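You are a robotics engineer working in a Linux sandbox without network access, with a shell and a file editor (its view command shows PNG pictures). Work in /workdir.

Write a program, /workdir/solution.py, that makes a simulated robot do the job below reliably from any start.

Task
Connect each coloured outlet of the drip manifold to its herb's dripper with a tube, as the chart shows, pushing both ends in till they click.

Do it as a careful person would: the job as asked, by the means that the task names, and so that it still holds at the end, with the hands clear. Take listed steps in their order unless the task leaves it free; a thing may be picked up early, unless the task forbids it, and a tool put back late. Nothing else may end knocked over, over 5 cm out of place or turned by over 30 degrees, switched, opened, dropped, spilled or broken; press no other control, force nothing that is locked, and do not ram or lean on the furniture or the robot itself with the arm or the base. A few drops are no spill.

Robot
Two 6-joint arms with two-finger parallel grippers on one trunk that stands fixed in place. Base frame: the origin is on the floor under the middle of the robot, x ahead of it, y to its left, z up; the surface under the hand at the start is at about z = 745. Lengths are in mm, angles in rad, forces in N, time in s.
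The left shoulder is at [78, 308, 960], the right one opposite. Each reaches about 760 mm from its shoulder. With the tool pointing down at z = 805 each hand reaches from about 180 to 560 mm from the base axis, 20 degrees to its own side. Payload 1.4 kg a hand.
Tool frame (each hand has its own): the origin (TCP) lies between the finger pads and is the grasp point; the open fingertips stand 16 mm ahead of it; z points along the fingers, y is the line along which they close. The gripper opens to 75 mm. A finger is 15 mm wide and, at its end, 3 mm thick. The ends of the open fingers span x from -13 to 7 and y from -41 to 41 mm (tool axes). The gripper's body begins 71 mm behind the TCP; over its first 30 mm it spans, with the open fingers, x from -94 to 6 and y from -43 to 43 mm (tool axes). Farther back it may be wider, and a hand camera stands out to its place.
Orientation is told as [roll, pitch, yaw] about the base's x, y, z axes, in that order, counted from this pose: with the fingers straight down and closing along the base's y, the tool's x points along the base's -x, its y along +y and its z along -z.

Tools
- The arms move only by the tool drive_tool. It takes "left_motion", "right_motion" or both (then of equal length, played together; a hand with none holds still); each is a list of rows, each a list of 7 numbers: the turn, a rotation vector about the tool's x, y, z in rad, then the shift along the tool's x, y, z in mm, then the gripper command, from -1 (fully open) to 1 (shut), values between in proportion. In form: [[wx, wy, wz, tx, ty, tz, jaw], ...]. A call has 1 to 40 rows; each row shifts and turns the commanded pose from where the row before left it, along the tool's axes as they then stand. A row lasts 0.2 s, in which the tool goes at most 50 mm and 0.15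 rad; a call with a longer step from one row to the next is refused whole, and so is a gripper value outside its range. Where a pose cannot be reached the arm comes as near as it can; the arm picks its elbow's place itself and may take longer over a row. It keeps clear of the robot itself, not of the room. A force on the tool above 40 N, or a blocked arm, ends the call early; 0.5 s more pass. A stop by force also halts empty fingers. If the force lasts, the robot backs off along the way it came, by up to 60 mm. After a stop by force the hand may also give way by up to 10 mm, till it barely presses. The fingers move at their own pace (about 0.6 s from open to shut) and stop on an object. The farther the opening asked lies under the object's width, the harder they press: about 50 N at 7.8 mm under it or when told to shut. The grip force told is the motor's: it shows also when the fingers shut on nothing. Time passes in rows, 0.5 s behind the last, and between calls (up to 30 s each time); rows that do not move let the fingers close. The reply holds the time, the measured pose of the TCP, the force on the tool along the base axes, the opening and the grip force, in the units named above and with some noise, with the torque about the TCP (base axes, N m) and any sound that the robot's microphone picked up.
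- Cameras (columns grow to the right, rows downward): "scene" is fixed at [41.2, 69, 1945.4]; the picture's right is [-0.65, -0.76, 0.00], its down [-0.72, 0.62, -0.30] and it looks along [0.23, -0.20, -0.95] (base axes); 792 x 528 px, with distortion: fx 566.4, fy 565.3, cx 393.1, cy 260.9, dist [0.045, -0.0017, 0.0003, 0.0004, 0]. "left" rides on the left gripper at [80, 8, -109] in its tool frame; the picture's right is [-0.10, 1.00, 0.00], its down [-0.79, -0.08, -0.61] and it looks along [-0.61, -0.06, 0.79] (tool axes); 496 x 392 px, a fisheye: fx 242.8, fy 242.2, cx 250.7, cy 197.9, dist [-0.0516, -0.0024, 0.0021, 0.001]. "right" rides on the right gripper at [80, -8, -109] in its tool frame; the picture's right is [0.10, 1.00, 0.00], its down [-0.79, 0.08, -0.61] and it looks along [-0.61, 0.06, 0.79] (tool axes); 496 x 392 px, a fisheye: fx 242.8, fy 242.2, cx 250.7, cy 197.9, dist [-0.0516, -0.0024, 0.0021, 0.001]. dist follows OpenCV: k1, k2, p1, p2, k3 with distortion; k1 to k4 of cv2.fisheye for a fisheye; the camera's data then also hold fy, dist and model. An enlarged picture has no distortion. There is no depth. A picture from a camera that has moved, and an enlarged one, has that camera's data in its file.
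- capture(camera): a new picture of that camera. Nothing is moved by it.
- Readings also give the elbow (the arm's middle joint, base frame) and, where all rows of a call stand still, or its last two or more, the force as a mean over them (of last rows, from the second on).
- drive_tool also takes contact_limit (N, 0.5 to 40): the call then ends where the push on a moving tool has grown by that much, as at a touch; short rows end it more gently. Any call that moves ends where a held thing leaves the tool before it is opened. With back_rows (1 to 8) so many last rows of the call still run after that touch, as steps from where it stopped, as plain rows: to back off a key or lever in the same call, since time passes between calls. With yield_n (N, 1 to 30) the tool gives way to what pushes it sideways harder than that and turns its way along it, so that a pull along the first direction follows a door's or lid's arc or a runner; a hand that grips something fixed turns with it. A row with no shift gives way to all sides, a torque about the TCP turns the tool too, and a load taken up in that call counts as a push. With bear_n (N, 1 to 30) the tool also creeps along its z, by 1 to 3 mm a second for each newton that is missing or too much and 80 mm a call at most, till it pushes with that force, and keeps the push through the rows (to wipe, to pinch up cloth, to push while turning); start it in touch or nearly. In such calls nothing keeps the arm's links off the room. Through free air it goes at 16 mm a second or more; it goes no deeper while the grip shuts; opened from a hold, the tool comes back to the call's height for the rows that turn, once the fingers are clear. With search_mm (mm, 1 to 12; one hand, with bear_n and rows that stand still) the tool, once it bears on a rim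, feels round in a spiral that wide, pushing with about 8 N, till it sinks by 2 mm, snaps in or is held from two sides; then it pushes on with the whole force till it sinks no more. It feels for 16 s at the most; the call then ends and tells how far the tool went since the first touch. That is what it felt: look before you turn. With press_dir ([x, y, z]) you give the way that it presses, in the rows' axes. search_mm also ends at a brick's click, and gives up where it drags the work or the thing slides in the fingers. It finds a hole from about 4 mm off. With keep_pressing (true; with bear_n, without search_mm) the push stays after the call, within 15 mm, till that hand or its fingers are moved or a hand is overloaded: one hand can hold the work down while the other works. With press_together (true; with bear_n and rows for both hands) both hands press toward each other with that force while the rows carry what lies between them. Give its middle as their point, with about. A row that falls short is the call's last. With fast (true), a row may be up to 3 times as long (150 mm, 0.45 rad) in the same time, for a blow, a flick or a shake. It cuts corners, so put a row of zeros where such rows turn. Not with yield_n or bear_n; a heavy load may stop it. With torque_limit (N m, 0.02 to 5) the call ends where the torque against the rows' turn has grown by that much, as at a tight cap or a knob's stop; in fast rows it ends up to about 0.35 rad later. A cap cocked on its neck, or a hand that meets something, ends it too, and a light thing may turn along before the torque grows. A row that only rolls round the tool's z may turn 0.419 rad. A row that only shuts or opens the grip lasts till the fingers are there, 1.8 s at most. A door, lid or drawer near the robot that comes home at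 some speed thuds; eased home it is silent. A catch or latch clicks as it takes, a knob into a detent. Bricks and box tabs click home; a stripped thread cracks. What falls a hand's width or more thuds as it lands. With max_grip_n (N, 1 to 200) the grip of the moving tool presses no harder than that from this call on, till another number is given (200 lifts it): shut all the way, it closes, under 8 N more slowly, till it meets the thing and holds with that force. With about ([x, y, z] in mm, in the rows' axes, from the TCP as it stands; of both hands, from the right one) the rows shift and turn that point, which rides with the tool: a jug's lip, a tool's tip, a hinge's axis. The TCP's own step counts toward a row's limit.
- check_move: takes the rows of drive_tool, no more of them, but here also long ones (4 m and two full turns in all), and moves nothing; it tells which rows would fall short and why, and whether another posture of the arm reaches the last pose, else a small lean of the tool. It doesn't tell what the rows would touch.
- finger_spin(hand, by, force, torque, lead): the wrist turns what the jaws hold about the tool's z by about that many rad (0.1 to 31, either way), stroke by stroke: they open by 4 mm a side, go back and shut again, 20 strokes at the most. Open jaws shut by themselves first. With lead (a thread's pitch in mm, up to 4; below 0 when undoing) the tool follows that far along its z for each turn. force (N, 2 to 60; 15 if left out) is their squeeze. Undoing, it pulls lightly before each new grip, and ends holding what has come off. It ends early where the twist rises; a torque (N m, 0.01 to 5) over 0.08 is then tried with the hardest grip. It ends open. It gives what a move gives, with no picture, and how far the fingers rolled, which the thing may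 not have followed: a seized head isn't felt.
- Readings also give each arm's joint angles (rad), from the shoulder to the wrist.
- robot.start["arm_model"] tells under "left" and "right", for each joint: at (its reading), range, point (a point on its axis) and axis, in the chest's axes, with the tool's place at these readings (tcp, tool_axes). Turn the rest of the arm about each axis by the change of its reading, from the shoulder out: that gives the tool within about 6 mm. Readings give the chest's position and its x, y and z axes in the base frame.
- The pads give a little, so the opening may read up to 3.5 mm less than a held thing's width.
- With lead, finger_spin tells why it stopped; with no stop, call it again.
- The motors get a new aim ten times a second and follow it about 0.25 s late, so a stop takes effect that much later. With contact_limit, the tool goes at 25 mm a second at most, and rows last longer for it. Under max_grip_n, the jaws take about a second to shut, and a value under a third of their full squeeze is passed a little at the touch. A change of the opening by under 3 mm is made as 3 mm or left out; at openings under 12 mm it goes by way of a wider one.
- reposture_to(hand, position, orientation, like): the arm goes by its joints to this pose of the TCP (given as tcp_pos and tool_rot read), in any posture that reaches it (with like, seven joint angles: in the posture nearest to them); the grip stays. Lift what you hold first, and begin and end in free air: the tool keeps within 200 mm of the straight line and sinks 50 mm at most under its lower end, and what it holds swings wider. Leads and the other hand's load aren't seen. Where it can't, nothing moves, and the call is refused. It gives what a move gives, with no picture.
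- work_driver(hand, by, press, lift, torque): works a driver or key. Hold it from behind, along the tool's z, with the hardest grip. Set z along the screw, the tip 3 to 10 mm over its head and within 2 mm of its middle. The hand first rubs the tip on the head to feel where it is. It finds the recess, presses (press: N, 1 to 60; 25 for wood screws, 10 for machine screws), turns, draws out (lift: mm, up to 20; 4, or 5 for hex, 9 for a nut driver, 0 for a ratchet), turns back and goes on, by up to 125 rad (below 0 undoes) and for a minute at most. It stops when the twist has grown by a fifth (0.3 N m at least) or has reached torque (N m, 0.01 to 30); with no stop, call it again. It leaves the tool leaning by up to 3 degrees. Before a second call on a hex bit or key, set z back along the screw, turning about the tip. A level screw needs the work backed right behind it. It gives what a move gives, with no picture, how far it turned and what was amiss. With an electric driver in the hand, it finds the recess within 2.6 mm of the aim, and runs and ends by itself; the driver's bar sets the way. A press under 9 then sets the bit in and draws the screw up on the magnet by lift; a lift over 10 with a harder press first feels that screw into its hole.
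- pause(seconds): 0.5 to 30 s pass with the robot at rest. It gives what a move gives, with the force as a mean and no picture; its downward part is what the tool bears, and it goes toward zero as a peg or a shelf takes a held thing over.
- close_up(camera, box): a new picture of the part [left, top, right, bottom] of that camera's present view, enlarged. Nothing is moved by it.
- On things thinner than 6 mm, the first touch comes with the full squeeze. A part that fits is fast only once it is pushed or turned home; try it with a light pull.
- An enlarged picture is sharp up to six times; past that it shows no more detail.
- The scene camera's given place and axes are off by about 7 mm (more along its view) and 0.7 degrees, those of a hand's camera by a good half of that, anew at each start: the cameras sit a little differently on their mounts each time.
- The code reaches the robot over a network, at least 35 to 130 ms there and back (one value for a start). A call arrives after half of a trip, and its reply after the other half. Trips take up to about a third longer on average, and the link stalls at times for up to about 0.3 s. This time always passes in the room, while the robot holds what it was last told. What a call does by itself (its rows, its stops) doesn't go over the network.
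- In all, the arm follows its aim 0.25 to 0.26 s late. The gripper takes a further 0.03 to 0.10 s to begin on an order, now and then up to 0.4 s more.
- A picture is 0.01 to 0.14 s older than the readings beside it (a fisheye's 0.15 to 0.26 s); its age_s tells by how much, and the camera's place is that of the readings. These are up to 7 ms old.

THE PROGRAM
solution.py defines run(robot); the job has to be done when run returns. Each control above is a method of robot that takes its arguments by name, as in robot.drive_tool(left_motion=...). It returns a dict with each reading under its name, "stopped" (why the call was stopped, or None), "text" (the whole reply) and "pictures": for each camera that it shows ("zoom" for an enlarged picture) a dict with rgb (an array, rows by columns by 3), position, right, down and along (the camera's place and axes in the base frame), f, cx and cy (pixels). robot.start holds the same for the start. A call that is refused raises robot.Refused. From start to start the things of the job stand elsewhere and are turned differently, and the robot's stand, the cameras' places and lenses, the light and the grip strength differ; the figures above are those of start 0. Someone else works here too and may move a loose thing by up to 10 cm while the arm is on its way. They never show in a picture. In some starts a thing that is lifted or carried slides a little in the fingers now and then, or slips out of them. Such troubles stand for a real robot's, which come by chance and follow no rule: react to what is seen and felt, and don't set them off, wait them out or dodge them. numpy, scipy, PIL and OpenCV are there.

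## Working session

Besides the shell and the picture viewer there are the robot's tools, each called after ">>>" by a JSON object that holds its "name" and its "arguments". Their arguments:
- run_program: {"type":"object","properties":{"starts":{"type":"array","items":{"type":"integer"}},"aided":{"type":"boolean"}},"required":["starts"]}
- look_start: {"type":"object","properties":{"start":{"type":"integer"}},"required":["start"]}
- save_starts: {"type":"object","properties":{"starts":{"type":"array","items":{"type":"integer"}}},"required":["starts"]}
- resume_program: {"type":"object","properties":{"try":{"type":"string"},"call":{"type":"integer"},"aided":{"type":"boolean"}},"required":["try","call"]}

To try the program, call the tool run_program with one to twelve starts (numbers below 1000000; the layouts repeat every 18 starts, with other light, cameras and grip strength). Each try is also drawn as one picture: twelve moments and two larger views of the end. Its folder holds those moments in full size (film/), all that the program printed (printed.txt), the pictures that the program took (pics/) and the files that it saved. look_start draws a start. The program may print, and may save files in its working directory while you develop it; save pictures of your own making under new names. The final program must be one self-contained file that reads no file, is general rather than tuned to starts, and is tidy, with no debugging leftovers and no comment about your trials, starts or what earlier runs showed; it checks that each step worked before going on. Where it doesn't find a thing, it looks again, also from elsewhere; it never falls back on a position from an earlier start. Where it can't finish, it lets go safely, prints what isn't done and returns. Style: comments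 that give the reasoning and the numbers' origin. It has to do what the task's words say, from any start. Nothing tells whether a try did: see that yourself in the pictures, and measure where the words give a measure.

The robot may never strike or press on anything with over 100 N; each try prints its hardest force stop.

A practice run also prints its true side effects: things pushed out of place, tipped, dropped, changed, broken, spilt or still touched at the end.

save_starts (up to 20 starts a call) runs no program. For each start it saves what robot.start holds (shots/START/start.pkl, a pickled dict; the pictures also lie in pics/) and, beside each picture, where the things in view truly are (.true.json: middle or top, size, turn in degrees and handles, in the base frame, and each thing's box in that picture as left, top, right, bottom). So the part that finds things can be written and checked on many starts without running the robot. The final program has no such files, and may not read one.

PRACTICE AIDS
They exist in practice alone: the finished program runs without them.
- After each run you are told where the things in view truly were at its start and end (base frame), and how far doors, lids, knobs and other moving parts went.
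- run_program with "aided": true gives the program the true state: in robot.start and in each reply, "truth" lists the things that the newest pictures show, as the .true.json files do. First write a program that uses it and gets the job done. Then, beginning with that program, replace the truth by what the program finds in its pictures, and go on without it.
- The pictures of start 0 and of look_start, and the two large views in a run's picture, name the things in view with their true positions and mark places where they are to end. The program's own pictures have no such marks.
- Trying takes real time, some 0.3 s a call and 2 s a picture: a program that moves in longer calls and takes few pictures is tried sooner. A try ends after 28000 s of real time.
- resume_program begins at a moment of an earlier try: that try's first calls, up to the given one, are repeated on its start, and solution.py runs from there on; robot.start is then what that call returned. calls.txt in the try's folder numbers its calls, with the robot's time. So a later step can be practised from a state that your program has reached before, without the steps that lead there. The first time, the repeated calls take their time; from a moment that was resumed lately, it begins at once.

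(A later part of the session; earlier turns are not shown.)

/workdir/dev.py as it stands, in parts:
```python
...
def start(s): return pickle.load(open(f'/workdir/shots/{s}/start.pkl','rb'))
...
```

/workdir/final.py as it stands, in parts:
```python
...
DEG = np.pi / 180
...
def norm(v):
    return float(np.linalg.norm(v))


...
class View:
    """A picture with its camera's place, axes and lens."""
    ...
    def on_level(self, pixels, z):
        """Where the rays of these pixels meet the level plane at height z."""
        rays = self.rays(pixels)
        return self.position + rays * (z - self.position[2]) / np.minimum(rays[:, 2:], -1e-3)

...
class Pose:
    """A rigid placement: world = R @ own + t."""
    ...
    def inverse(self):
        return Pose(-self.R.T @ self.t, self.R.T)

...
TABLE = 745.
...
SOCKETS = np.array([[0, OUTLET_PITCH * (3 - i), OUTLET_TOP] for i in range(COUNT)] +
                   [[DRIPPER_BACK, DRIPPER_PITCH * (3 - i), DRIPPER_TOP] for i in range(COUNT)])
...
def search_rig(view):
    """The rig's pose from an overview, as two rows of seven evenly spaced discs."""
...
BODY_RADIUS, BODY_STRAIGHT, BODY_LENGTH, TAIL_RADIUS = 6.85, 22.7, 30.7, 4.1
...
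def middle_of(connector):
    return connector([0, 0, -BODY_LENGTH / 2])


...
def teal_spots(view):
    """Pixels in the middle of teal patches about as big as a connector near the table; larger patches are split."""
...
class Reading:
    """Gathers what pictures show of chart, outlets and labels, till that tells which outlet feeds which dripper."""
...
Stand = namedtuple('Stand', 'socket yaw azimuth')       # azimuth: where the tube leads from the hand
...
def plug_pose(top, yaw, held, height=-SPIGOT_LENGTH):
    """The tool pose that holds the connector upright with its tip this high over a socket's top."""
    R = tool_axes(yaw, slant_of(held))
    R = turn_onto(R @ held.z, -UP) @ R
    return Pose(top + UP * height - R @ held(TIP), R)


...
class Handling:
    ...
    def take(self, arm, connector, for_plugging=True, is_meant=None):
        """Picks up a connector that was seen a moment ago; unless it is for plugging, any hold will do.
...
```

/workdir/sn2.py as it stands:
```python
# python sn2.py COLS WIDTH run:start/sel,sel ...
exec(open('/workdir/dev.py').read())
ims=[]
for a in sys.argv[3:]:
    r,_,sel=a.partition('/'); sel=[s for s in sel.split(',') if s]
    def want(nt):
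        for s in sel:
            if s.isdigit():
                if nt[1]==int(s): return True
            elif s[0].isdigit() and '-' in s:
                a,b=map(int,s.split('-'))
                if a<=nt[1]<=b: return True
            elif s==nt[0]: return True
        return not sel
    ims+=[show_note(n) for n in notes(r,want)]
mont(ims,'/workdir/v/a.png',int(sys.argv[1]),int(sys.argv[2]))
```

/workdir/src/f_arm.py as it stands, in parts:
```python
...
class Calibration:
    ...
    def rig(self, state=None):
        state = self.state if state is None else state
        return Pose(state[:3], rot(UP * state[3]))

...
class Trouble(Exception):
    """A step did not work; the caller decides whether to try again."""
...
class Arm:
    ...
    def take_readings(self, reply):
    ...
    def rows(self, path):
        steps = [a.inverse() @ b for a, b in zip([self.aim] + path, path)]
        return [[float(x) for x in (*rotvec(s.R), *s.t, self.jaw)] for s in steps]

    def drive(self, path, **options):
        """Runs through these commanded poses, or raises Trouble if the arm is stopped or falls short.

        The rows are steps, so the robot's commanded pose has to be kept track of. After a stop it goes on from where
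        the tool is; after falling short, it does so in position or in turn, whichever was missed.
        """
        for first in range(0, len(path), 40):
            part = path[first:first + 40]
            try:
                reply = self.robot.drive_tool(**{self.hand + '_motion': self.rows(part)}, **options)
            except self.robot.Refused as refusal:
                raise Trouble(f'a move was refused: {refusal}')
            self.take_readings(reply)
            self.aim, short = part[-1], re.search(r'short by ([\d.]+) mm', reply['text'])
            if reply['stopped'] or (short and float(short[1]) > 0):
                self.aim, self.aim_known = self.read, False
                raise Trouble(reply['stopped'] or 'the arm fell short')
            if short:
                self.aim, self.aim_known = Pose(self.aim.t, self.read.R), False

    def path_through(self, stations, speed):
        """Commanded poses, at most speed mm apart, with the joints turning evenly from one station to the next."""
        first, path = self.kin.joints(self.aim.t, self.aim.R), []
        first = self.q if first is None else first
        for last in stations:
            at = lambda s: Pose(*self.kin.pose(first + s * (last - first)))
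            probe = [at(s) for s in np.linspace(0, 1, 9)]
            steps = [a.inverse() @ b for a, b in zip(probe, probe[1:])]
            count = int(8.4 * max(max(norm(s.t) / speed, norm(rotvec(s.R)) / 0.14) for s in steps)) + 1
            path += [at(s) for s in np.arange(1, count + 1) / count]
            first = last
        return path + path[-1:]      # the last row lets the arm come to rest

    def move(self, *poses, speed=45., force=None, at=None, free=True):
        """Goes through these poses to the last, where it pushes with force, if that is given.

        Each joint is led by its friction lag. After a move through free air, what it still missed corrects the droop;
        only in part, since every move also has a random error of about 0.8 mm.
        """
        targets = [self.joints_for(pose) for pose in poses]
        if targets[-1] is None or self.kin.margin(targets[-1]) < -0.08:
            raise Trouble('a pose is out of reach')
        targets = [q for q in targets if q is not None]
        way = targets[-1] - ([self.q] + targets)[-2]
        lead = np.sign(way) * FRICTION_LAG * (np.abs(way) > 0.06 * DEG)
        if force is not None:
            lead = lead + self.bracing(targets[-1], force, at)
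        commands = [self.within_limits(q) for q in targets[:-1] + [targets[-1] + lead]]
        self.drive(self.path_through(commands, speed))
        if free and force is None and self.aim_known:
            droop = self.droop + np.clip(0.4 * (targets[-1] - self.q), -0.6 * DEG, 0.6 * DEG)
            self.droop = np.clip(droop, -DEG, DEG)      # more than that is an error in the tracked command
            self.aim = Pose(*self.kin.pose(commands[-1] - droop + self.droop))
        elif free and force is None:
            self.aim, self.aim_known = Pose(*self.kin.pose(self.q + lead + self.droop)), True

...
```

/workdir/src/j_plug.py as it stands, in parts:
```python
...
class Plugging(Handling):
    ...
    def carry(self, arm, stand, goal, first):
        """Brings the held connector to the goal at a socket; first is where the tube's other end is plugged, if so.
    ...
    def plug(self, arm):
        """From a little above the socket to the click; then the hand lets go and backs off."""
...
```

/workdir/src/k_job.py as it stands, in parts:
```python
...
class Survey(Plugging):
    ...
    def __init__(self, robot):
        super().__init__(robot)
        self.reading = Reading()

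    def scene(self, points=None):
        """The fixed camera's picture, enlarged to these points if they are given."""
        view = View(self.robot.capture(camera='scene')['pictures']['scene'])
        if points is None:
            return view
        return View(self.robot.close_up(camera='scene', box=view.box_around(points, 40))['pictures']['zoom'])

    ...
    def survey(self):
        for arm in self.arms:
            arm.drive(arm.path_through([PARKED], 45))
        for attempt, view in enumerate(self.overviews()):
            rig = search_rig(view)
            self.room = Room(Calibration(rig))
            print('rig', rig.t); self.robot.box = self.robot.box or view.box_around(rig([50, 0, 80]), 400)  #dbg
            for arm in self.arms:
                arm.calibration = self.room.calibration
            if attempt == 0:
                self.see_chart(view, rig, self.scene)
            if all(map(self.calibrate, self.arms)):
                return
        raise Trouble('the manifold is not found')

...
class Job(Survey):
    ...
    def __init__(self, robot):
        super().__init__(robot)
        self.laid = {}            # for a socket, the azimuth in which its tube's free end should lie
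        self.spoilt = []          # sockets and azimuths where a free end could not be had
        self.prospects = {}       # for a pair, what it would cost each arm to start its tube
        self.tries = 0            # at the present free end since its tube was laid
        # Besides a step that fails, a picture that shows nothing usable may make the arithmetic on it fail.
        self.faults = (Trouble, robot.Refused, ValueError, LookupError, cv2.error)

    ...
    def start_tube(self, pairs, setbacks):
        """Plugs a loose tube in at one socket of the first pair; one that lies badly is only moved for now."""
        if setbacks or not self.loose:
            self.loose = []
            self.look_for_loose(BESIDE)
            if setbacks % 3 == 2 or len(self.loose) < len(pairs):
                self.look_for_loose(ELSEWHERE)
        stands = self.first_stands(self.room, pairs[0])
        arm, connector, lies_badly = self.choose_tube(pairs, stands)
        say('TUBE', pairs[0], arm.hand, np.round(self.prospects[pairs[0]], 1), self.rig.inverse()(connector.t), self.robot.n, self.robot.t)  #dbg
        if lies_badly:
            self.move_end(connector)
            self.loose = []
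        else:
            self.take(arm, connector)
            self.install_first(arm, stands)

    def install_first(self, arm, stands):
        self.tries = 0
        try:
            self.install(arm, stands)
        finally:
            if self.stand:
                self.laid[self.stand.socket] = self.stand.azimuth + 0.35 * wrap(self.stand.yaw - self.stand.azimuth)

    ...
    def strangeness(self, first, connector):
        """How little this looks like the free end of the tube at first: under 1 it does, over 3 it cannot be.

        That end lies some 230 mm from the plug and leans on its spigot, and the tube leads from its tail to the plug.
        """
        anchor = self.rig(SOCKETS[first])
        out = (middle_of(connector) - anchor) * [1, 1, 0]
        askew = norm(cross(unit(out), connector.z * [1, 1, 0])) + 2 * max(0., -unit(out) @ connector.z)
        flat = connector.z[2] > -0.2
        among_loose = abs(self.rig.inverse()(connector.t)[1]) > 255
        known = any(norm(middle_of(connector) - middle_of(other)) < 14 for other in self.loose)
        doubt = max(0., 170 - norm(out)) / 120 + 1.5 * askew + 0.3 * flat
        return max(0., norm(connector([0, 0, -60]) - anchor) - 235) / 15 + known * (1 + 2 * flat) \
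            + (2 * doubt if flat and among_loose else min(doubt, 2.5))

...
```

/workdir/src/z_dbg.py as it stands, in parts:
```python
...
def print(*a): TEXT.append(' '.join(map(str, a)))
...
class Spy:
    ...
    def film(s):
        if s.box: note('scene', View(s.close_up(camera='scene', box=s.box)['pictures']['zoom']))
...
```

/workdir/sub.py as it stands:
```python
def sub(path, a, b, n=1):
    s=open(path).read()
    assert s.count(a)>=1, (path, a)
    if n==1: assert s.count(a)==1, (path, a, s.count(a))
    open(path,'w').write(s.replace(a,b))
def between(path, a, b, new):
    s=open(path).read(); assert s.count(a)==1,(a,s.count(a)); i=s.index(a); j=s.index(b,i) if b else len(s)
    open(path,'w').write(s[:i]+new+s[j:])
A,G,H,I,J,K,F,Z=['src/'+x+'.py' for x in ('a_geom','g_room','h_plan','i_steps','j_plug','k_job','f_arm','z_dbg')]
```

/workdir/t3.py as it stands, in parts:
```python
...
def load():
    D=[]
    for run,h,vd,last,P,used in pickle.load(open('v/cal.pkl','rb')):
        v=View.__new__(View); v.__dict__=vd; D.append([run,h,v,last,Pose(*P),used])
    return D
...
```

View /workdir/v/a.png

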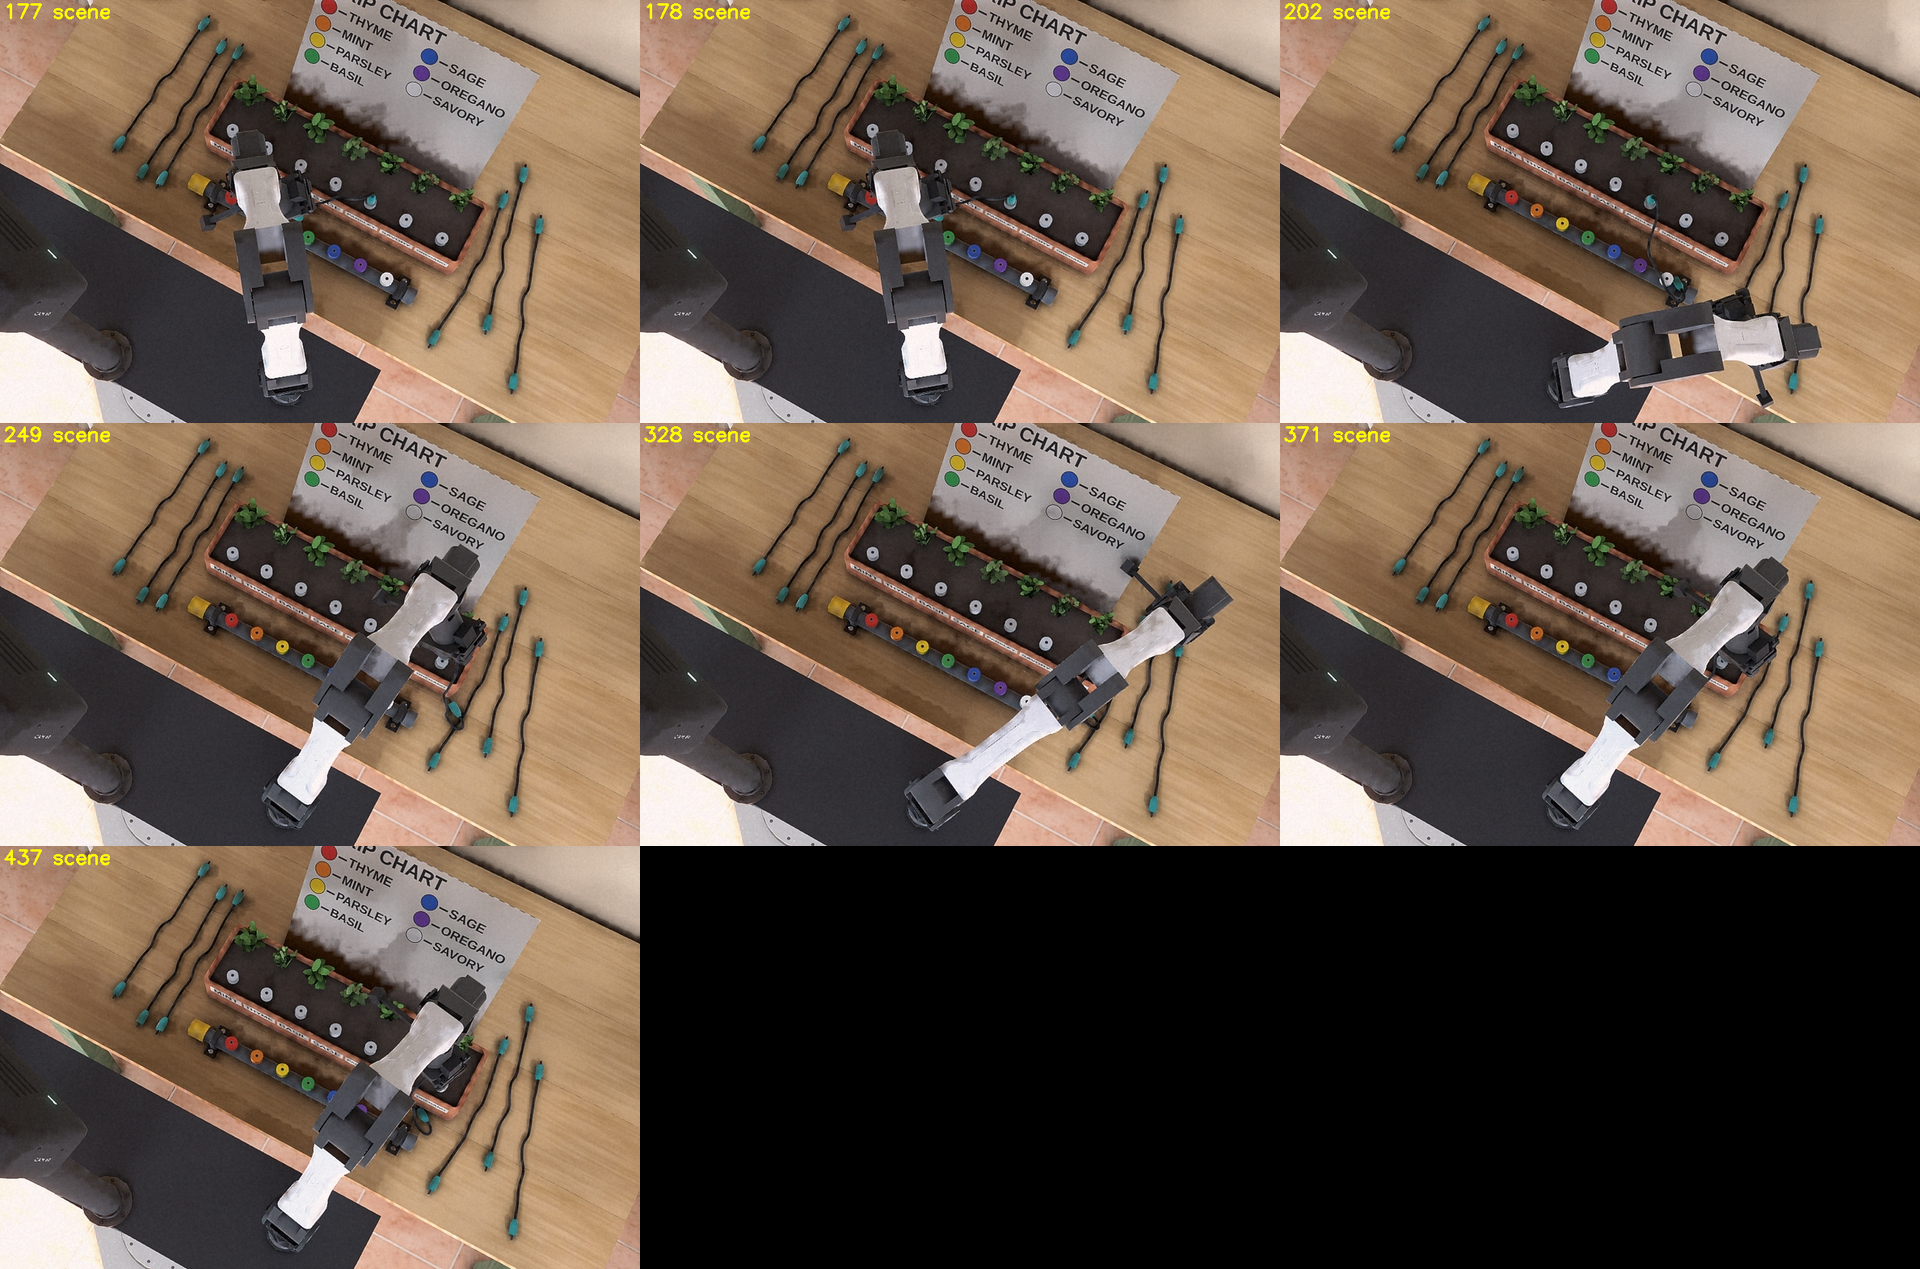

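```bash
cd /workdir && cat src/b_cam.py; grep -n "def teal_spots" -A22 src/e_conn.py; grep -n "def connector_on_table" -A22 src/e_conn.py; grep -n "def is_overlaid" -A16 src/e_conn.py; ls shots | tr '\n' ' '; cat dev.py | head -40
```

```text
# ---------------------------------------------------------------- pictures

class View:
    """A picture with its camera's place, axes and lens."""

    def __init__(self, picture):
        self.rgb = np.ascontiguousarray(picture['rgb'])
        self.position = np.array(picture['position'], float)
        u, _, vt = np.linalg.svd(np.stack([picture[k] for k in ('right', 'down', 'along')], 1))
        self.axes = u @ vt
        self.focal = np.array([picture['f'], picture.get('fy', picture['f'])], float)
        self.centre = np.array([picture['cx'], picture['cy']], float)
        self.dist = np.array(picture['dist'], float) if 'dist' in picture else None
        self.fisheye = picture.get('model') == 'fisheye'
        self.size = np.array(self.rgb.shape[1::-1])
        self.soft = cv2.GaussianBlur(self.rgb.astype(np.float32), (0, 0), 0.7)

    def project(self, points):
        local = (np.asarray(points, float) - self.position) @ self.axes
        xy, z, d = local[..., :2], local[..., 2:], self.dist
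        if self.fisheye:
            r = np.linalg.norm(xy, axis=-1, keepdims=True) + 1e-9
            t = np.minimum(np.arctan2(r, z), 1.6)
            xy = xy / r * t * (1 + t ** 2 * (d[0] + t ** 2 * (d[1] + t ** 2 * (d[2] + t ** 2 * d[3]))))
        else:
            xy = xy / np.maximum(z, 1.)
            if d is not None:
                r2 = np.minimum((xy ** 2).sum(-1, keepdims=True), 2.)
                xy = xy * (1 + r2 * (d[0] + r2 * d[1]) + 2 * (xy @ d[[3, 2]])[..., None]) + r2 * d[[3, 2]]
        return xy * self.focal + self.centre

    def rays(self, pixels):
        xy = (np.atleast_2d(pixels) - self.centre) / self.focal
        if self.dist is not None:
            undo = cv2.fisheye.undistortPoints if self.fisheye else cv2.undistortPoints
            xy = undo(xy[:, None], np.eye(3), self.dist).reshape(-1, 2)
        return unit(np.c_[xy, np.ones(len(xy))] @ self.axes.T)

    def on_level(self, pixels, z):
        """Where the rays of these pixels meet the level plane at height z."""
        rays = self.rays(pixels)
        return self.position + rays * (z - self.position[2]) / np.minimum(rays[:, 2:], -1e-3)

    def shows(self, points, border=3):
        """Which points fall inside the picture; a fisheye is black beyond about 63 degrees off its axis."""
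        pixels = self.project(points)
        ahead = unit(np.asarray(points, float) - self.position) @ self.axes[:, 2] > np.cos(61 * DEG)
        return ahead & np.all((pixels >= border) & (pixels <= self.size - 1 - border), -1)

    def pixels_per_mm(self, point):
        return self.focal[0] / norm(point - self.position)

    def box_around(self, points, border):
        """A square part of the picture that holds the points with border mm to spare."""
        points = np.atleast_2d(points)
        pixels = self.project(points)
        half = np.ptp(pixels, axis=0).max() / 2 + border * self.pixels_per_mm(points.mean(0))
        half = np.clip(half, self.size[0] / 14, self.size[1] / 2 - 1)      # past six times, zoom shows nothing more
        middle = np.clip((pixels.min(0) + pixels.max(0)) / 2, half, self.size - half)
        return [int(x) for x in (*(middle - half), *(middle + half))]

    def sample(self, pixels, image=None):
        grid = np.asarray(pixels, np.float32)
        flat = grid if grid.ndim == 3 else grid.reshape(-1, 1, 2)
        out = cv2.remap(self.soft if image is None else image, flat, None, cv2.INTER_LINEAR,
                        borderMode=cv2.BORDER_REPLICATE)
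        return out.reshape(grid.shape[:-1] + out.shape[2:])

    def flatten(self, corner, right, down, columns, rows, image=None):
        """A plane seen square-on: right and down are the steps in mm from one pixel to the next."""
        i, j = np.meshgrid(np.arange(columns), np.arange(rows))
        return self.sample(self.project(corner + i[..., None] * right + j[..., None] * down), image)
169:def teal_spots(view):
170-    """Pixels in the middle of teal patches about as big as a connector near the table; larger patches are split."""
171-    _, labels, stats, _ = cv2.connectedComponentsWithStats((tealness(view.soft) > 0.3).astype(np.uint8))
172-    spots = []
173-    for k in np.flatnonzero(stats[1:, cv2.CC_STAT_AREA] >= 6) + 1:
174-        pixels = np.argwhere(labels == k)[:, ::-1].astype(float)
175-        point = view.on_level(pixels.mean(0), TABLE + 10)[0]
176-        if not (0 < point[0] < 900 and abs(point[1]) < 900):
177-            continue
178-        size = len(pixels) / view.pixels_per_mm(point) ** 2 / (2 * BODY_RADIUS * BODY_LENGTH)
179-        if 0.15 < size < 6:
180-            spots.append(pixels.mean(0))
181-        if 1.4 < size < 6:
182-            for direction in np.linalg.svd(pixels - pixels.mean(0), full_matrices=False)[2]:
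183-                half = (pixels - pixels.mean(0)) @ direction > 0
184-                spots += [pixels[half].mean(0), pixels[~half].mean(0)]
185-    return spots
186-
187-
188-def directions(tilts, step):
189-    return np.array([np.sin(t) * heading(a) - np.cos(t) * UP for t in tilts for a in np.arange(0, 360, step) * DEG])
190-
191-
212:def connector_on_table(view, spot, tilts=range(20, 91, 10)):
213-    """The connector at a teal patch, given that it lies on the table or leans on it with its spigot."""
214-    axes = directions(np.array(tilts) * DEG, 10)
215-    heights = TABLE + resting_height(axes) - 0.47 * BODY_LENGTH * axes[:, 2]
216-    return best_cover(view, view.on_level(np.tile(spot, (len(axes), 1)), heights[:, None]), axes)
217-
218-
219-def connectors_aloft(view, spot):
220-    """Guesses at several distances for a connector that rests on something else or hangs on its tube."""
221-    axes = directions(np.arange(0, 136, 15) * DEG, 15)
222-    lowest = view.on_level(spot, TABLE + 10)[0]
223-    guesses = [best_cover(view, np.tile(lowest + share * (view.position - lowest), (len(axes), 1)), axes)
224-               for share in np.arange(0, 0.6, 0.1)]
225-    return [guess for guess, _ in sorted(guesses, key=lambda guess: -guess[1])[:3]]
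226-
227-
228-def is_on_table(connector):
229-    return abs(connector.t[2] - TABLE - resting_height(connector.z)) < 6 and connector.z[2] < 0.2
230-
231-
232-def lowered(view, connector):
233-    """From afar, its size tells a connector's distance to some percent only; near the table, that tells it better."""
234-    excess, ray = connector.t[2] - TABLE - resting_height(connector.z), connector.t - view.position
300:def is_overlaid(view, connector):
301-    """Whether a tube runs all along the side of the body that faces the camera."""
302-    side = unit(cross(connector.t - view.position, connector.z))
303-    ring = [np.sin(a) * side + np.cos(a) * cross(side, -connector.z) for a in np.linspace(-55, 55, 9) * DEG]
304-    skin = connector(np.outer(np.linspace(2, 17, 6), -UP))[:, None] + BODY_RADIUS * np.array(ring)
305-    return (coolness(view.sample(view.project(skin))) < 0.25).sum(1).min() >= 2
306-
307-
308-def search_held(view, tool, hidden):
309-    """For each range of slants, the way of sitting between the pads in which the connector covers the teal best."""
310-    grid = np.meshgrid(np.arange(0, 130, 6) * DEG, np.arange(6, 25, 2.), [-3, 0, 3])
311-    slant, overhang, aside = (x.ravel() for x in grid)
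312-    axes = np.c_[np.sin(slant), 0 * slant, np.cos(slant)]
313-    faces = PINCH + overhang[:, None] * axes + aside[:, None] * np.cross(EY, axes)
314-    teal = cv2.GaussianBlur(coolness(view.soft), (0, 0), 0.8 * view.pixels_per_mm(tool.t))
315-    merit = teal_match(view, teal, tool(faces), axes @ tool.R.T, 1.5, hidden)
316-    best = [(merit - (np.abs(slant / DEG - middle) > 10)).argmax() for middle in range(10, 120, 18)]
0 1 10 11 12 13 14 15 16 17 2 3 4 5 6 7 8 9 import sys,glob,json,pickle,time,os
for _f in sorted(glob.glob('/workdir/src/[a-y]_*.py')): exec(compile(open(_f).read(),_f,'exec'))
np.set_printoptions(precision=2, suppress=True, linewidth=170)
from mont import mont
def start(s): return pickle.load(open(f'/workdir/shots/{s}/start.pkl','rb'))
def rundir(r):
    if r=='last': return sorted(glob.glob('/workdir/runs/*'))[-1]
    r=str(r); a,_,b=r.partition(':'); return sorted(glob.glob(f'/workdir/runs/{int(a):03d}_start{b or chr(42)}'))[0]
def loadpic(f):
    c=json.load(open(f[:-4]+'.json'))
    for k in ('position','right','down','along','dist'):
        if k in c: c[k]=np.array(c[k],float)
    c['rgb']=np.array(Image.open(f).convert('RGB')); return c
def pic(r,n,cam=''): return loadpic(glob.glob(f'{rundir(r)}/pics/{n:03d}_{cam}*.png')[0])
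def truth(s):
    C={}
    for f in glob.glob(f'/workdir/shots/{s}/pics/*.true.json'):
        for t in json.load(open(f))['things']:
            if t['name']=='tube connector': C[tuple(t['centre'])]=t['yaw']
    return C
def log(r): return pickle.load(open(rundir(r)+'/log.pkl','rb'))
def rpy2R(r): return Rotation.from_euler('xyz', r).as_matrix() @ np.diag([-1.,1,-1])
def draw(v, things, s=2):
    im = cv2.resize(v.rgb, None, fx=s, fy=s, interpolation=cv2.INTER_CUBIC)
    for X, col in things:
        for u in v.project(X).reshape(-1,2):
            if np.all(np.abs(u)<3000): cv2.circle(im, (int(round((u[0] + .5) * s * 4 - 2)), int(round((u[1] + .5) * s * 4 - 2))), 4, col, -1, cv2.LINE_AA, 2)
    return im
def mkview(d):
    v=View.__new__(View); v.__dict__=dict(d); v.rgb=cv2.imdecode(d['rgb'],1); v.soft=cv2.GaussianBlur(v.rgb.astype(np.float32),(0,0),0.7); return v
def notes(r,want=None,raw=False):
    out=[]
    for tag,n,d,k in pickle.load(open(rundir(r)+'/notes.pkl','rb')):
        if want and not want((tag,n)): continue
        v=d if raw else mkview(d)
        out.append((tag,n,v,{a:(Pose(*b) if isinstance(b,tuple) and len(b)==2 and np.shape(b[1])==(3,3) else b) for a,b in k.items()}))
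    return out
def show_note(nt,s=1):
    tag,n,v,k=nt; th=[]
    if k.get('conn') is not None: th+=[(g[0][g[2]>0],(255,0,255)) for g in connector_outline()(v,k['conn'])]+[(k['conn']([[0,0,10]]),(255,255,0))]
```

```bash
cd /workdir && diff -r src old/src_048 | head -60; cat > /tmp/q3.py <<'EOF'
exec(open('/workdir/dev.py').read())
for s in range(18):
    st=start(s); v=View(st['pictures']['scene']); rig=search_rig(v)
    things={}
    for f in glob.glob(f'/workdir/shots/{s}/pics/*.true.json'):
        for t in json.load(open(f))['things']: things[(t['name'],tuple(t['centre']))]=t
    if s==0: print(sorted(things))
    C=np.array([k[1] for k in things if k[0]=='tube connector'],float)
    P=v.on_level(np.array(teal_spots(v)),TABLE+BODY_RADIUS)
    D=P[:,None,:2]-C[None,:,:2]; d=np.linalg.norm(D,axis=2)
    ok=d.min(0)<40; off=D[d.argmin(0),np.arange(len(C))][ok]
    print(s,len(P),len(C),ok.sum(),'mean off',off.mean(0),'spread',np.linalg.norm(off-off.mean(0),axis=1).max().round(1),'rig',rig.t)
EOF
OMP_NUM_THREADS=1 python /tmp/q3.py
```

```text
diff -r src/j_plug.py old/src_048/j_plug.py
44,45c44
<         An arch may have toppled over the socket. From above, the connector would dip into its loop and pinch it, so
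<         it comes in low from the far side and sweeps the arch back.
---
>         An arch may have sagged over the socket, so a plugged tube's end comes in from the far side and sweeps it back.
49,53d47
<         spare = 50 if first is None else np.clip(255 - tube_needed(self.room, first, stand.socket, stand.yaw), 0, 50)
<         sides = [goal] + [Pose(goal.t + spare * heading(a), goal.R) for a in np.arange(0, 360, 45) * DEG]
<         clear = chord_distance(self.rig.inverse()([pose.t for pose in sides]), self.room.arches)
<         costs = np.maximum(115 - clear, 0) / 25 + [norm(pose.t - goal.t) / 150 for pose in sides]
<         side = cheapest(zip(costs, sides), lambda pose: self.room.cost(arm, pose, HELD_WIDTH))[1] or goal
55d48
<         print('  side', side.t - goal.t, clear)  #dbg
57c50
<             arm.move(raised(side, max(0., arm.pose.t[2] - side.t[2])), side, speed=15)
---
>             arm.move(goal, speed=15)
59c52
<             self.lower_toward(arm, side, stand.azimuth, 300 - (side.t - goal.t) @ heading(stand.azimuth))
---
>             self.lower_toward(arm, goal, stand.azimuth, 300)
61,63c54,60
<             self.swing(arm, first, side)
<         if side is not goal:
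<             arm.move(raised(side, -6), raised(goal, -6), goal, speed=12)
---
>             spare = np.clip(255 - tube_needed(self.room, first, stand.socket, stand.yaw), 0, 45)
>             sides = [goal] + [Pose(goal.t + spare * heading(a) + 10 * UP, goal.R) for a in np.arange(0, 360, 45) * DEG]
>             clear = chord_distance(self.rig.inverse()([pose.t for pose in sides]), self.room.arches)
>             costs = np.maximum(110 - clear, 0) / 25 + [norm(pose.t - goal.t) / 150 for pose in sides]
>             side = cheapest(zip(costs, sides), lambda pose: self.room.cost(arm, pose, HELD_WIDTH))[1]
>             self.swing(arm, first, side or goal)
>             arm.move(goal, speed=15)
[('drip tube', (371.0, 148.0, 749.0)), ('drip tube', (446.0, -629.0, 749.0)), ('drip tube', (449.0, -537.0, 749.0)), ('drip tube', (449.0, -487.0, 749.0)), ('drip tube', (465.0, 140.0, 749.0)), ('drip tube', (478.0, 215.0, 749.0)), ('tube connector', (212.0, 133.0, 752.0)), ('tube connector', (289.0, -492.0, 752.0)), ('tube connector', (290.0, -554.0, 752.0)), ('tube connector', (311.0, 96.0, 752.0)), ('tube connector', (318.0, 202.0, 752.0)), ('tube connector', (528.0, 179.0, 752.0)), ('tube connector', (609.0, -520.0, 752.0)), ('tube connector', (609.0, -481.0, 752.0)), ('tube connector', (619.0, 182.0, 752.0)), ('tube connector', (637.0, 227.0, 752.0))]
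0 13 10 10 mean off [11.52 17.92] spread 11.4 rig [ 292. -186.  745.]
1 14 10 10 mean off [ 5.46 -2.66] spread 9.9 rig [ 282. -154.  745.]
2 11 10 8 mean off [ 9.29 -1.21] spread 9.8 rig [340.  -2. 745.]
3 13 10 10 mean off [-3.28  0.52] spread 7.0 rig [ 328. -198.  745.]
4 15 10 10 mean off [-1.79  4.92] spread 12.1 rig [ 328. -196.  745.]
5 11 10 8 mean off [-13.66  12.03] spread 9.1 rig [ 266. -190.  745.]
6 14 10 10 mean off [  2.84 -12.25] spread 11.9 rig [384.  42. 745.]
7 10 10 8 mean off [ 1.64 -0.47] spread 10.5 rig [ 280. -248.  745.]
8 12 10 8 mean off [-0.93 -0.03] spread 11.8 rig [328.   2. 745.]
9 14 10 10 mean off [-0.74 18.31] spread 32.7 rig [ 282. -128.  745.]
10 14 10 10 mean off [-1.58 -0.12] spread 5.8 rig [324.   2. 745.]
11 12 10 8 mean off [12.53 -4.95] spread 7.2 rig [ 242. -104.  745.]
12 13 10 9 mean off [0.22 3.61] spread 6.9 rig [330.   2. 745.]
13 16 10 10 mean off [ 2.7  20.29] spread 13.7 rig [330. 118. 745.]
14 14 10 10 mean off [  2.13 -24.73] spread 11.6 rig [ 230. -172.  745.]
15 12 10 9 mean off [ 2.56 -9.01] spread 7.7 rig [334. -10. 745.]
16 10 10 8 mean off [-1.62  8.68] spread 9.5 rig [ 282. -142.  745.]
17 10 10 9 mean off [-3.92  0.05] spread 11.7 rig [ 274. -156.  745.]
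```

```bash
cd /workdir && cat > /tmp/e2.py <<'EOF'
from sub import *
between(F, "    def drive(self, path, **options):", "    def path_through(self", '''    def drive(self, path, pushing=False, **options):
        """Runs through these commanded poses, or raises Trouble if the arm is stopped or falls short.

        The rows are steps, so the robot's commanded pose has to be kept track of. After a stop it goes on from where
        the tool is; after falling short, it does so in position or in turn, whichever was missed. In a push, though,
        it stays far ahead of the tool, about at the last row that was reached.
        """
        for first in range(0, len(path), 40):
            part, start = path[first:first + 40], self.aim
            try:
                reply = self.robot.drive_tool(**{self.hand + '_motion': self.rows(part)}, **options)
            except self.robot.Refused as refusal:
                raise Trouble(f'a move was refused: {refusal}')
            self.take_readings(reply)
            self.aim, short = part[-1], re.search(r'row (\\d+)[^()]*short by ([\\d.]+) mm', reply['text'])
            if reply['stopped'] or (short and float(short[2]) > 0):
                leading = pushing and not reply['stopped']
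                self.aim, self.aim_known = [start, *part][int(short[1]) - 1] if leading else self.read, False
                raise Trouble(reply['stopped'] or 'the arm fell short')
            if short:
                self.aim, self.aim_known = Pose(self.aim.t, (self.aim if pushing else self.read).R), False

''')
sub(F, "self.drive(self.path_through(commands, speed))", "self.drive(self.path_through(commands, speed), pushing=force is not None)")
sub(K, """        self.reading = Reading()
""", """        self.reading = Reading()
        self.overviewed = None      # the rig's pose in the overview, with that camera's errors
""")
sub(K, "            rig = search_rig(view)\n", "            rig = self.overviewed = search_rig(view)\n")
sub(K, """        self.tries = 0            # at""", """        self.bystanders = []      # places of the connectors that lay about when the present tube was taken
        self.tries = 0            # at""")
sub(K, """        else:
            self.take(arm, connector)
            self.install_first(arm, stands)
""", """        else:
            self.note_bystanders(connector)
            self.take(arm, connector)
            self.install_first(arm, stands)

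    def note_bystanders(self, chosen):
        \"\"\"The fixed camera also shows the loose tubes' far ends, which might be mistaken for this tube's free end
        later. Reckoned from the rig, it has their places right to about 12 mm.\"\"\"
        view, correction = self.scene(), self.rig @ self.overviewed.inverse()
        places = [correction(view.on_level(spot, TABLE + BODY_RADIUS)[0]) for spot in teal_spots(view)]
        self.bystanders = [place for place in places if norm(place - middle_of(chosen)) > 25]
        print('  bystanders', self.rig.inverse()(np.reshape(self.bystanders, (-1, 3)))[:, :2].round().astype(int).tolist())  #dbg
""")
sub(K, """        known = any(norm(middle_of(connector) - middle_of(other)) < 14 for other in self.loose)
""", """        known = any(norm(middle_of(connector) - middle_of(other)) < 14 for other in self.loose) \\
            or any(norm((middle_of(connector) - place)[:2]) < 18 for place in self.bystanders)
""")
EOF
python /tmp/e2.py && grep -rhoa "row [0-9]* (row.*short by[^']*" runs/04*/dbg.txt | sed 's/[0-9.]\+/N/g' | sort | uniq -c | sort -rn | head; cat > b1.py <<'EOF'
def body(J, arm, robot):
    stand=J.stand
    stands=[(0,Stand(13,-110*DEG,-120*DEG))]
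    try:
        J.carry(arm, stands[0][1], plug_pose(J.rig(SOCKETS[13]), -110*DEG, J.held, 16.), None)
        J.plug(arm)
    except Trouble as t: builtins.print('TROUBLE',t)
    robot.film()
    builtins.print('\n'.join(TEXT)[:5000])
EOF
python res.py 048:111 810 b1.py && echo built
```

```text
      2 row N (row N: the arm would meet the robot's body; short by N mm and N rad)"]
      1 row N (row N: the arm would meet the robot's body; short by N mm and N rad)", 
built
```

>>> {"name": "resume_program", "arguments": {"try": "048_start111", "call": 810}}

```text
start 111: the program ran to its end; ended at 1209 s after 2 calls; force stops 1, the hardest at 40 N; side effects: drip tube a is still touched; drip tube is still touched; drip tube is still touched; picture: runs/049_start111/film.png
truly, at the start (base frame, mm): drip tube middle [464.0, 119.0, 749.0]; tube connector middle [304.0, 117.0, 752.0], turned -89.0 degrees; tube connector middle [624.0, 120.0, 752.0], turned -89.0 degrees; drip tube middle [438.0, -507.0, 751.0]; tube connector middle [278.0, -500.0, 752.0], turned -92.0 degrees; tube connector middle [597.0, -499.0, 752.0], turned -86.0 degrees; drip tube middle [458.0, 157.0, 749.0]; tube connector middle [298.0, 158.0, 752.0], turned -90.0 degrees; tube connector middle [618.0, 157.0, 752.0], turned -90.0 degrees; drip tube middle [509.0, -544.0, 749.0]; tube connector middle [353.0, -578.0, 752.0], turned -78.0 degrees; tube connector middle [666.0, -511.0, 752.0], turned -78.0 degrees; drip tube middle [418.0, 202.0, 749.0]; tube connector middle [258.0, 196.0, 752.0], turned -88.0 degrees; tube connector middle [578.0, 207.0, 752.0], turned -88.0 degrees; drip tube middle [429.0, -624.0, 749.0]
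truly, at the end (base frame, mm): drip tube middle [464.0, 118.0, 749.0]; tube connector middle [304.0, 117.0, 752.0], turned -91.0 degrees; tube connector middle [624.0, 121.0, 752.0], turned -89.0 degrees; drip tube middle [508.0, -292.0, 850.0]; tube connector middle [441.0, -266.0, 878.0], turned 177.0 degrees; tube connector middle [566.0, -200.0, 758.0], turned -70.0 degrees; drip tube middle [458.0, 162.0, 749.0]; tube connector middle [298.0, 158.0, 752.0], turned -90.0 degrees; tube connector middle [618.0, 158.0, 752.0], turned -96.0 degrees; drip tube middle [523.0, -525.0, 749.0]; tube connector middle [363.0, -515.0, 752.0], turned -97.0 degrees; tube connector middle [683.0, -520.0, 752.0], turned -85.0 degrees; drip tube middle [395.0, -223.0, 869.0]; tube connector middle [330.0, -145.0, 808.0], turned 43.0 degrees; tube connector middle [435.0, -275.0, 856.0], turned 80.0 degrees; drip tube middle [395.0, -389.0, 887.0]
TROUBLE stopped in row 35 (right hand): the arm was blocked; the commanded pose is now the measured one
  carry 13 yaw -110 az -120 lean 24 n=810 
  side [  0. -50.   0.] [ 68.4  87.   50.9  19.4  26.6  58.3  96.  117.3 111.3]
     # 811 ['stopped=stopped in row 35 (right hand): the arm was blocked; the commanded pose is now the measured one']
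```

```bash
cd /workdir && sed -i 's/    stand=J.stand/    J.stand=None/' b1.py && python res.py 048:111 810 b1.py && echo built
```

```text
built
```

>>> {"name": "resume_program", "arguments": {"try": "048_start111", "call": 810}}

```text
start 111: the program ran to its end; ended at 1249 s after 28 calls; force stops 0; side effects: drip tube is still touched; picture: runs/050_start111/film.png
truly, at the start (base frame, mm): drip tube middle [464.0, 119.0, 749.0]; tube connector middle [304.0, 117.0, 752.0], turned -89.0 degrees; tube connector middle [624.0, 120.0, 752.0], turned -89.0 degrees; drip tube middle [438.0, -507.0, 751.0]; tube connector middle [278.0, -500.0, 752.0], turned -92.0 degrees; tube connector middle [597.0, -499.0, 752.0], turned -86.0 degrees; drip tube middle [458.0, 157.0, 749.0]; tube connector middle [298.0, 158.0, 752.0], turned -90.0 degrees; tube connector middle [618.0, 157.0, 752.0], turned -90.0 degrees; drip tube middle [509.0, -544.0, 749.0]; tube connector middle [353.0, -578.0, 752.0], turned -78.0 degrees; tube connector middle [666.0, -511.0, 752.0], turned -78.0 degrees; drip tube middle [418.0, 202.0, 749.0]; tube connector middle [258.0, 196.0, 752.0], turned -88.0 degrees; tube connector middle [578.0, 207.0, 752.0], turned -88.0 degrees; drip tube middle [429.0, -624.0, 749.0]
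truly, at the end (base frame, mm): drip tube middle [464.0, 118.0, 749.0]; tube connector middle [304.0, 117.0, 752.0], turned -91.0 degrees; tube connector middle [624.0, 121.0, 752.0], turned -89.0 degrees; drip tube middle [394.0, -524.0, 841.0]; tube connector middle [435.0, -423.0, 855.0], turned 168.0 degrees; tube connector middle [345.0, -648.0, 756.0], turned 157.0 degrees; drip tube middle [458.0, 162.0, 749.0]; tube connector middle [298.0, 158.0, 752.0], turned -90.0 degrees; tube connector middle [618.0, 158.0, 752.0], turned -96.0 degrees; drip tube middle [523.0, -525.0, 749.0]; tube connector middle [363.0, -515.0, 752.0], turned -97.0 degrees; tube connector middle [683.0, -520.0, 752.0], turned -85.0 degrees; drip tube middle [399.0, -196.0, 869.0]; tube connector middle [330.0, -144.0, 807.0], turned 43.0 degrees; tube connector middle [435.0, -275.0, 855.0], turned 75.0 degrees; drip tube middle [392.0, -369.0, 901.0]
  carry 13 yaw -110 az -120 lean 24 n=810 
  side [  0. -50.   0.] [ 68.4  87.   50.9  19.4  26.6  58.3  96.  117.3 111.3]
  lower out 257 height 443 far [  16.3 -396.9  232.8] launch 0.79 -114
  held slant 26.6 lat -2.4 face [ 9.3 -0.8 20. ] over 15.4 q 0.48 tilt 2.8 w 12.8 None
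     socket q 0.98 [ 0.   1.  -1.4] tip [-3.1  0.7 20.6]
  held slant 29.3 lat -0.2 face [ 6.2 -0.2 27.3] over 20.4 q 0.60 tilt 3.7 w 12.8 None
     socket q 0.94 [ 0.7  1.  -1.6] tip [6.5 1.9 1.7]
  entry drop 0.0 None
  held slant 26.7 lat 0.2 face [ 5.7  0.1 27.2] over 20.1 q 0.85 tilt 2.5 w 12.8 None
     socket q 0.87 [ 0.5  2.  -2.2] tip [ 0.8  9.6 -0.5]
  touch: top-tip [-0.2 -9.6 -0. ] moved [-0.3  0.8 -0.8] None
  entry drop 0.1 None
  held slant 26.0 lat 0.1 face [ 6.2  0.  26.7] over 20.0 q 0.71 tilt 0.7 w 12.8 None
     socket q 0.85 [ 0.4  1.4 -2.5] tip [-2.2  2.1 -0.2]
  touch: top-tip [ 2.2 -2.1  0.1] moved [-0.1 -0.5 -0.2] None
  entry drop 2.6 None
  press 15.0 0 [ 1.7 -1.7 12.9] [ 439.3 -415.   836.7] None
     # 832 ['heard=snap']
  press 22.0 0 [-2.6 -0.9 18. ] [ 439.  -414.4  831.8] None
  press 22.0 0 [ 0.9 -1.9 21.3] [ 439.5 -414.4  831.6] None
  held slant 28.1 lat 0.5 face [ 7.5 -0.2 25.1] over 19.0 q 0.71 tilt 1.7 w 12.8 None
     socket q 0.81 [-0.   1.2 -1.4] tip [-2.1 -0.  -8.9]
  plugged 13 n=835 t=1245.9
```

```bash
cd /workdir && python sn2.py 3 480 050:111/816-835 && cat runs/*/dbg.txt runs/*/calls.txt runs/*/printed.txt 2>/dev/null | grep -a "short by" | grep -ao "out of reach.*" | sed 's/[0-9.]\+/N/g' | cut -c1-230 | sort | uniq -c | sort -rn | head -20
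```

```text
     17 out of reach, approached as far as the arm can=row N (row N: the arm would meet the robot's body; short by N mm and N rad)"]
     10 out of reach, approached as far as the arm can=row N (row N: joint N at its end (N is at the shoulder); short by N mm and N rad)']
      4 out of reach, approached as far as the arm can=row N (row N: the arm would meet the robot's body; short by N mm and N rad)
      2 out of reach, approached as far as the arm can=row N (row N: the arm would meet the robot's body; short by N mm and N rad)", 'heard=snap']
      2 out of reach, approached as far as the arm can=row N (row N: joint N at its end (N is at the shoulder); short by N mm and N rad)
      1 out of reach, approached as far as the arm can=row N (row N: the arm is stretched; short by N mm and N rad)']
      1 out of reach, approached as far as the arm can=row N (row N: the arm can't take that pose from this posture; short by N mm and N rad)"]
      1 out of reach, approached as far as the arm can: row N (row N: joint N at its end (N is at the shoulder); short by N mm and N rad)
```

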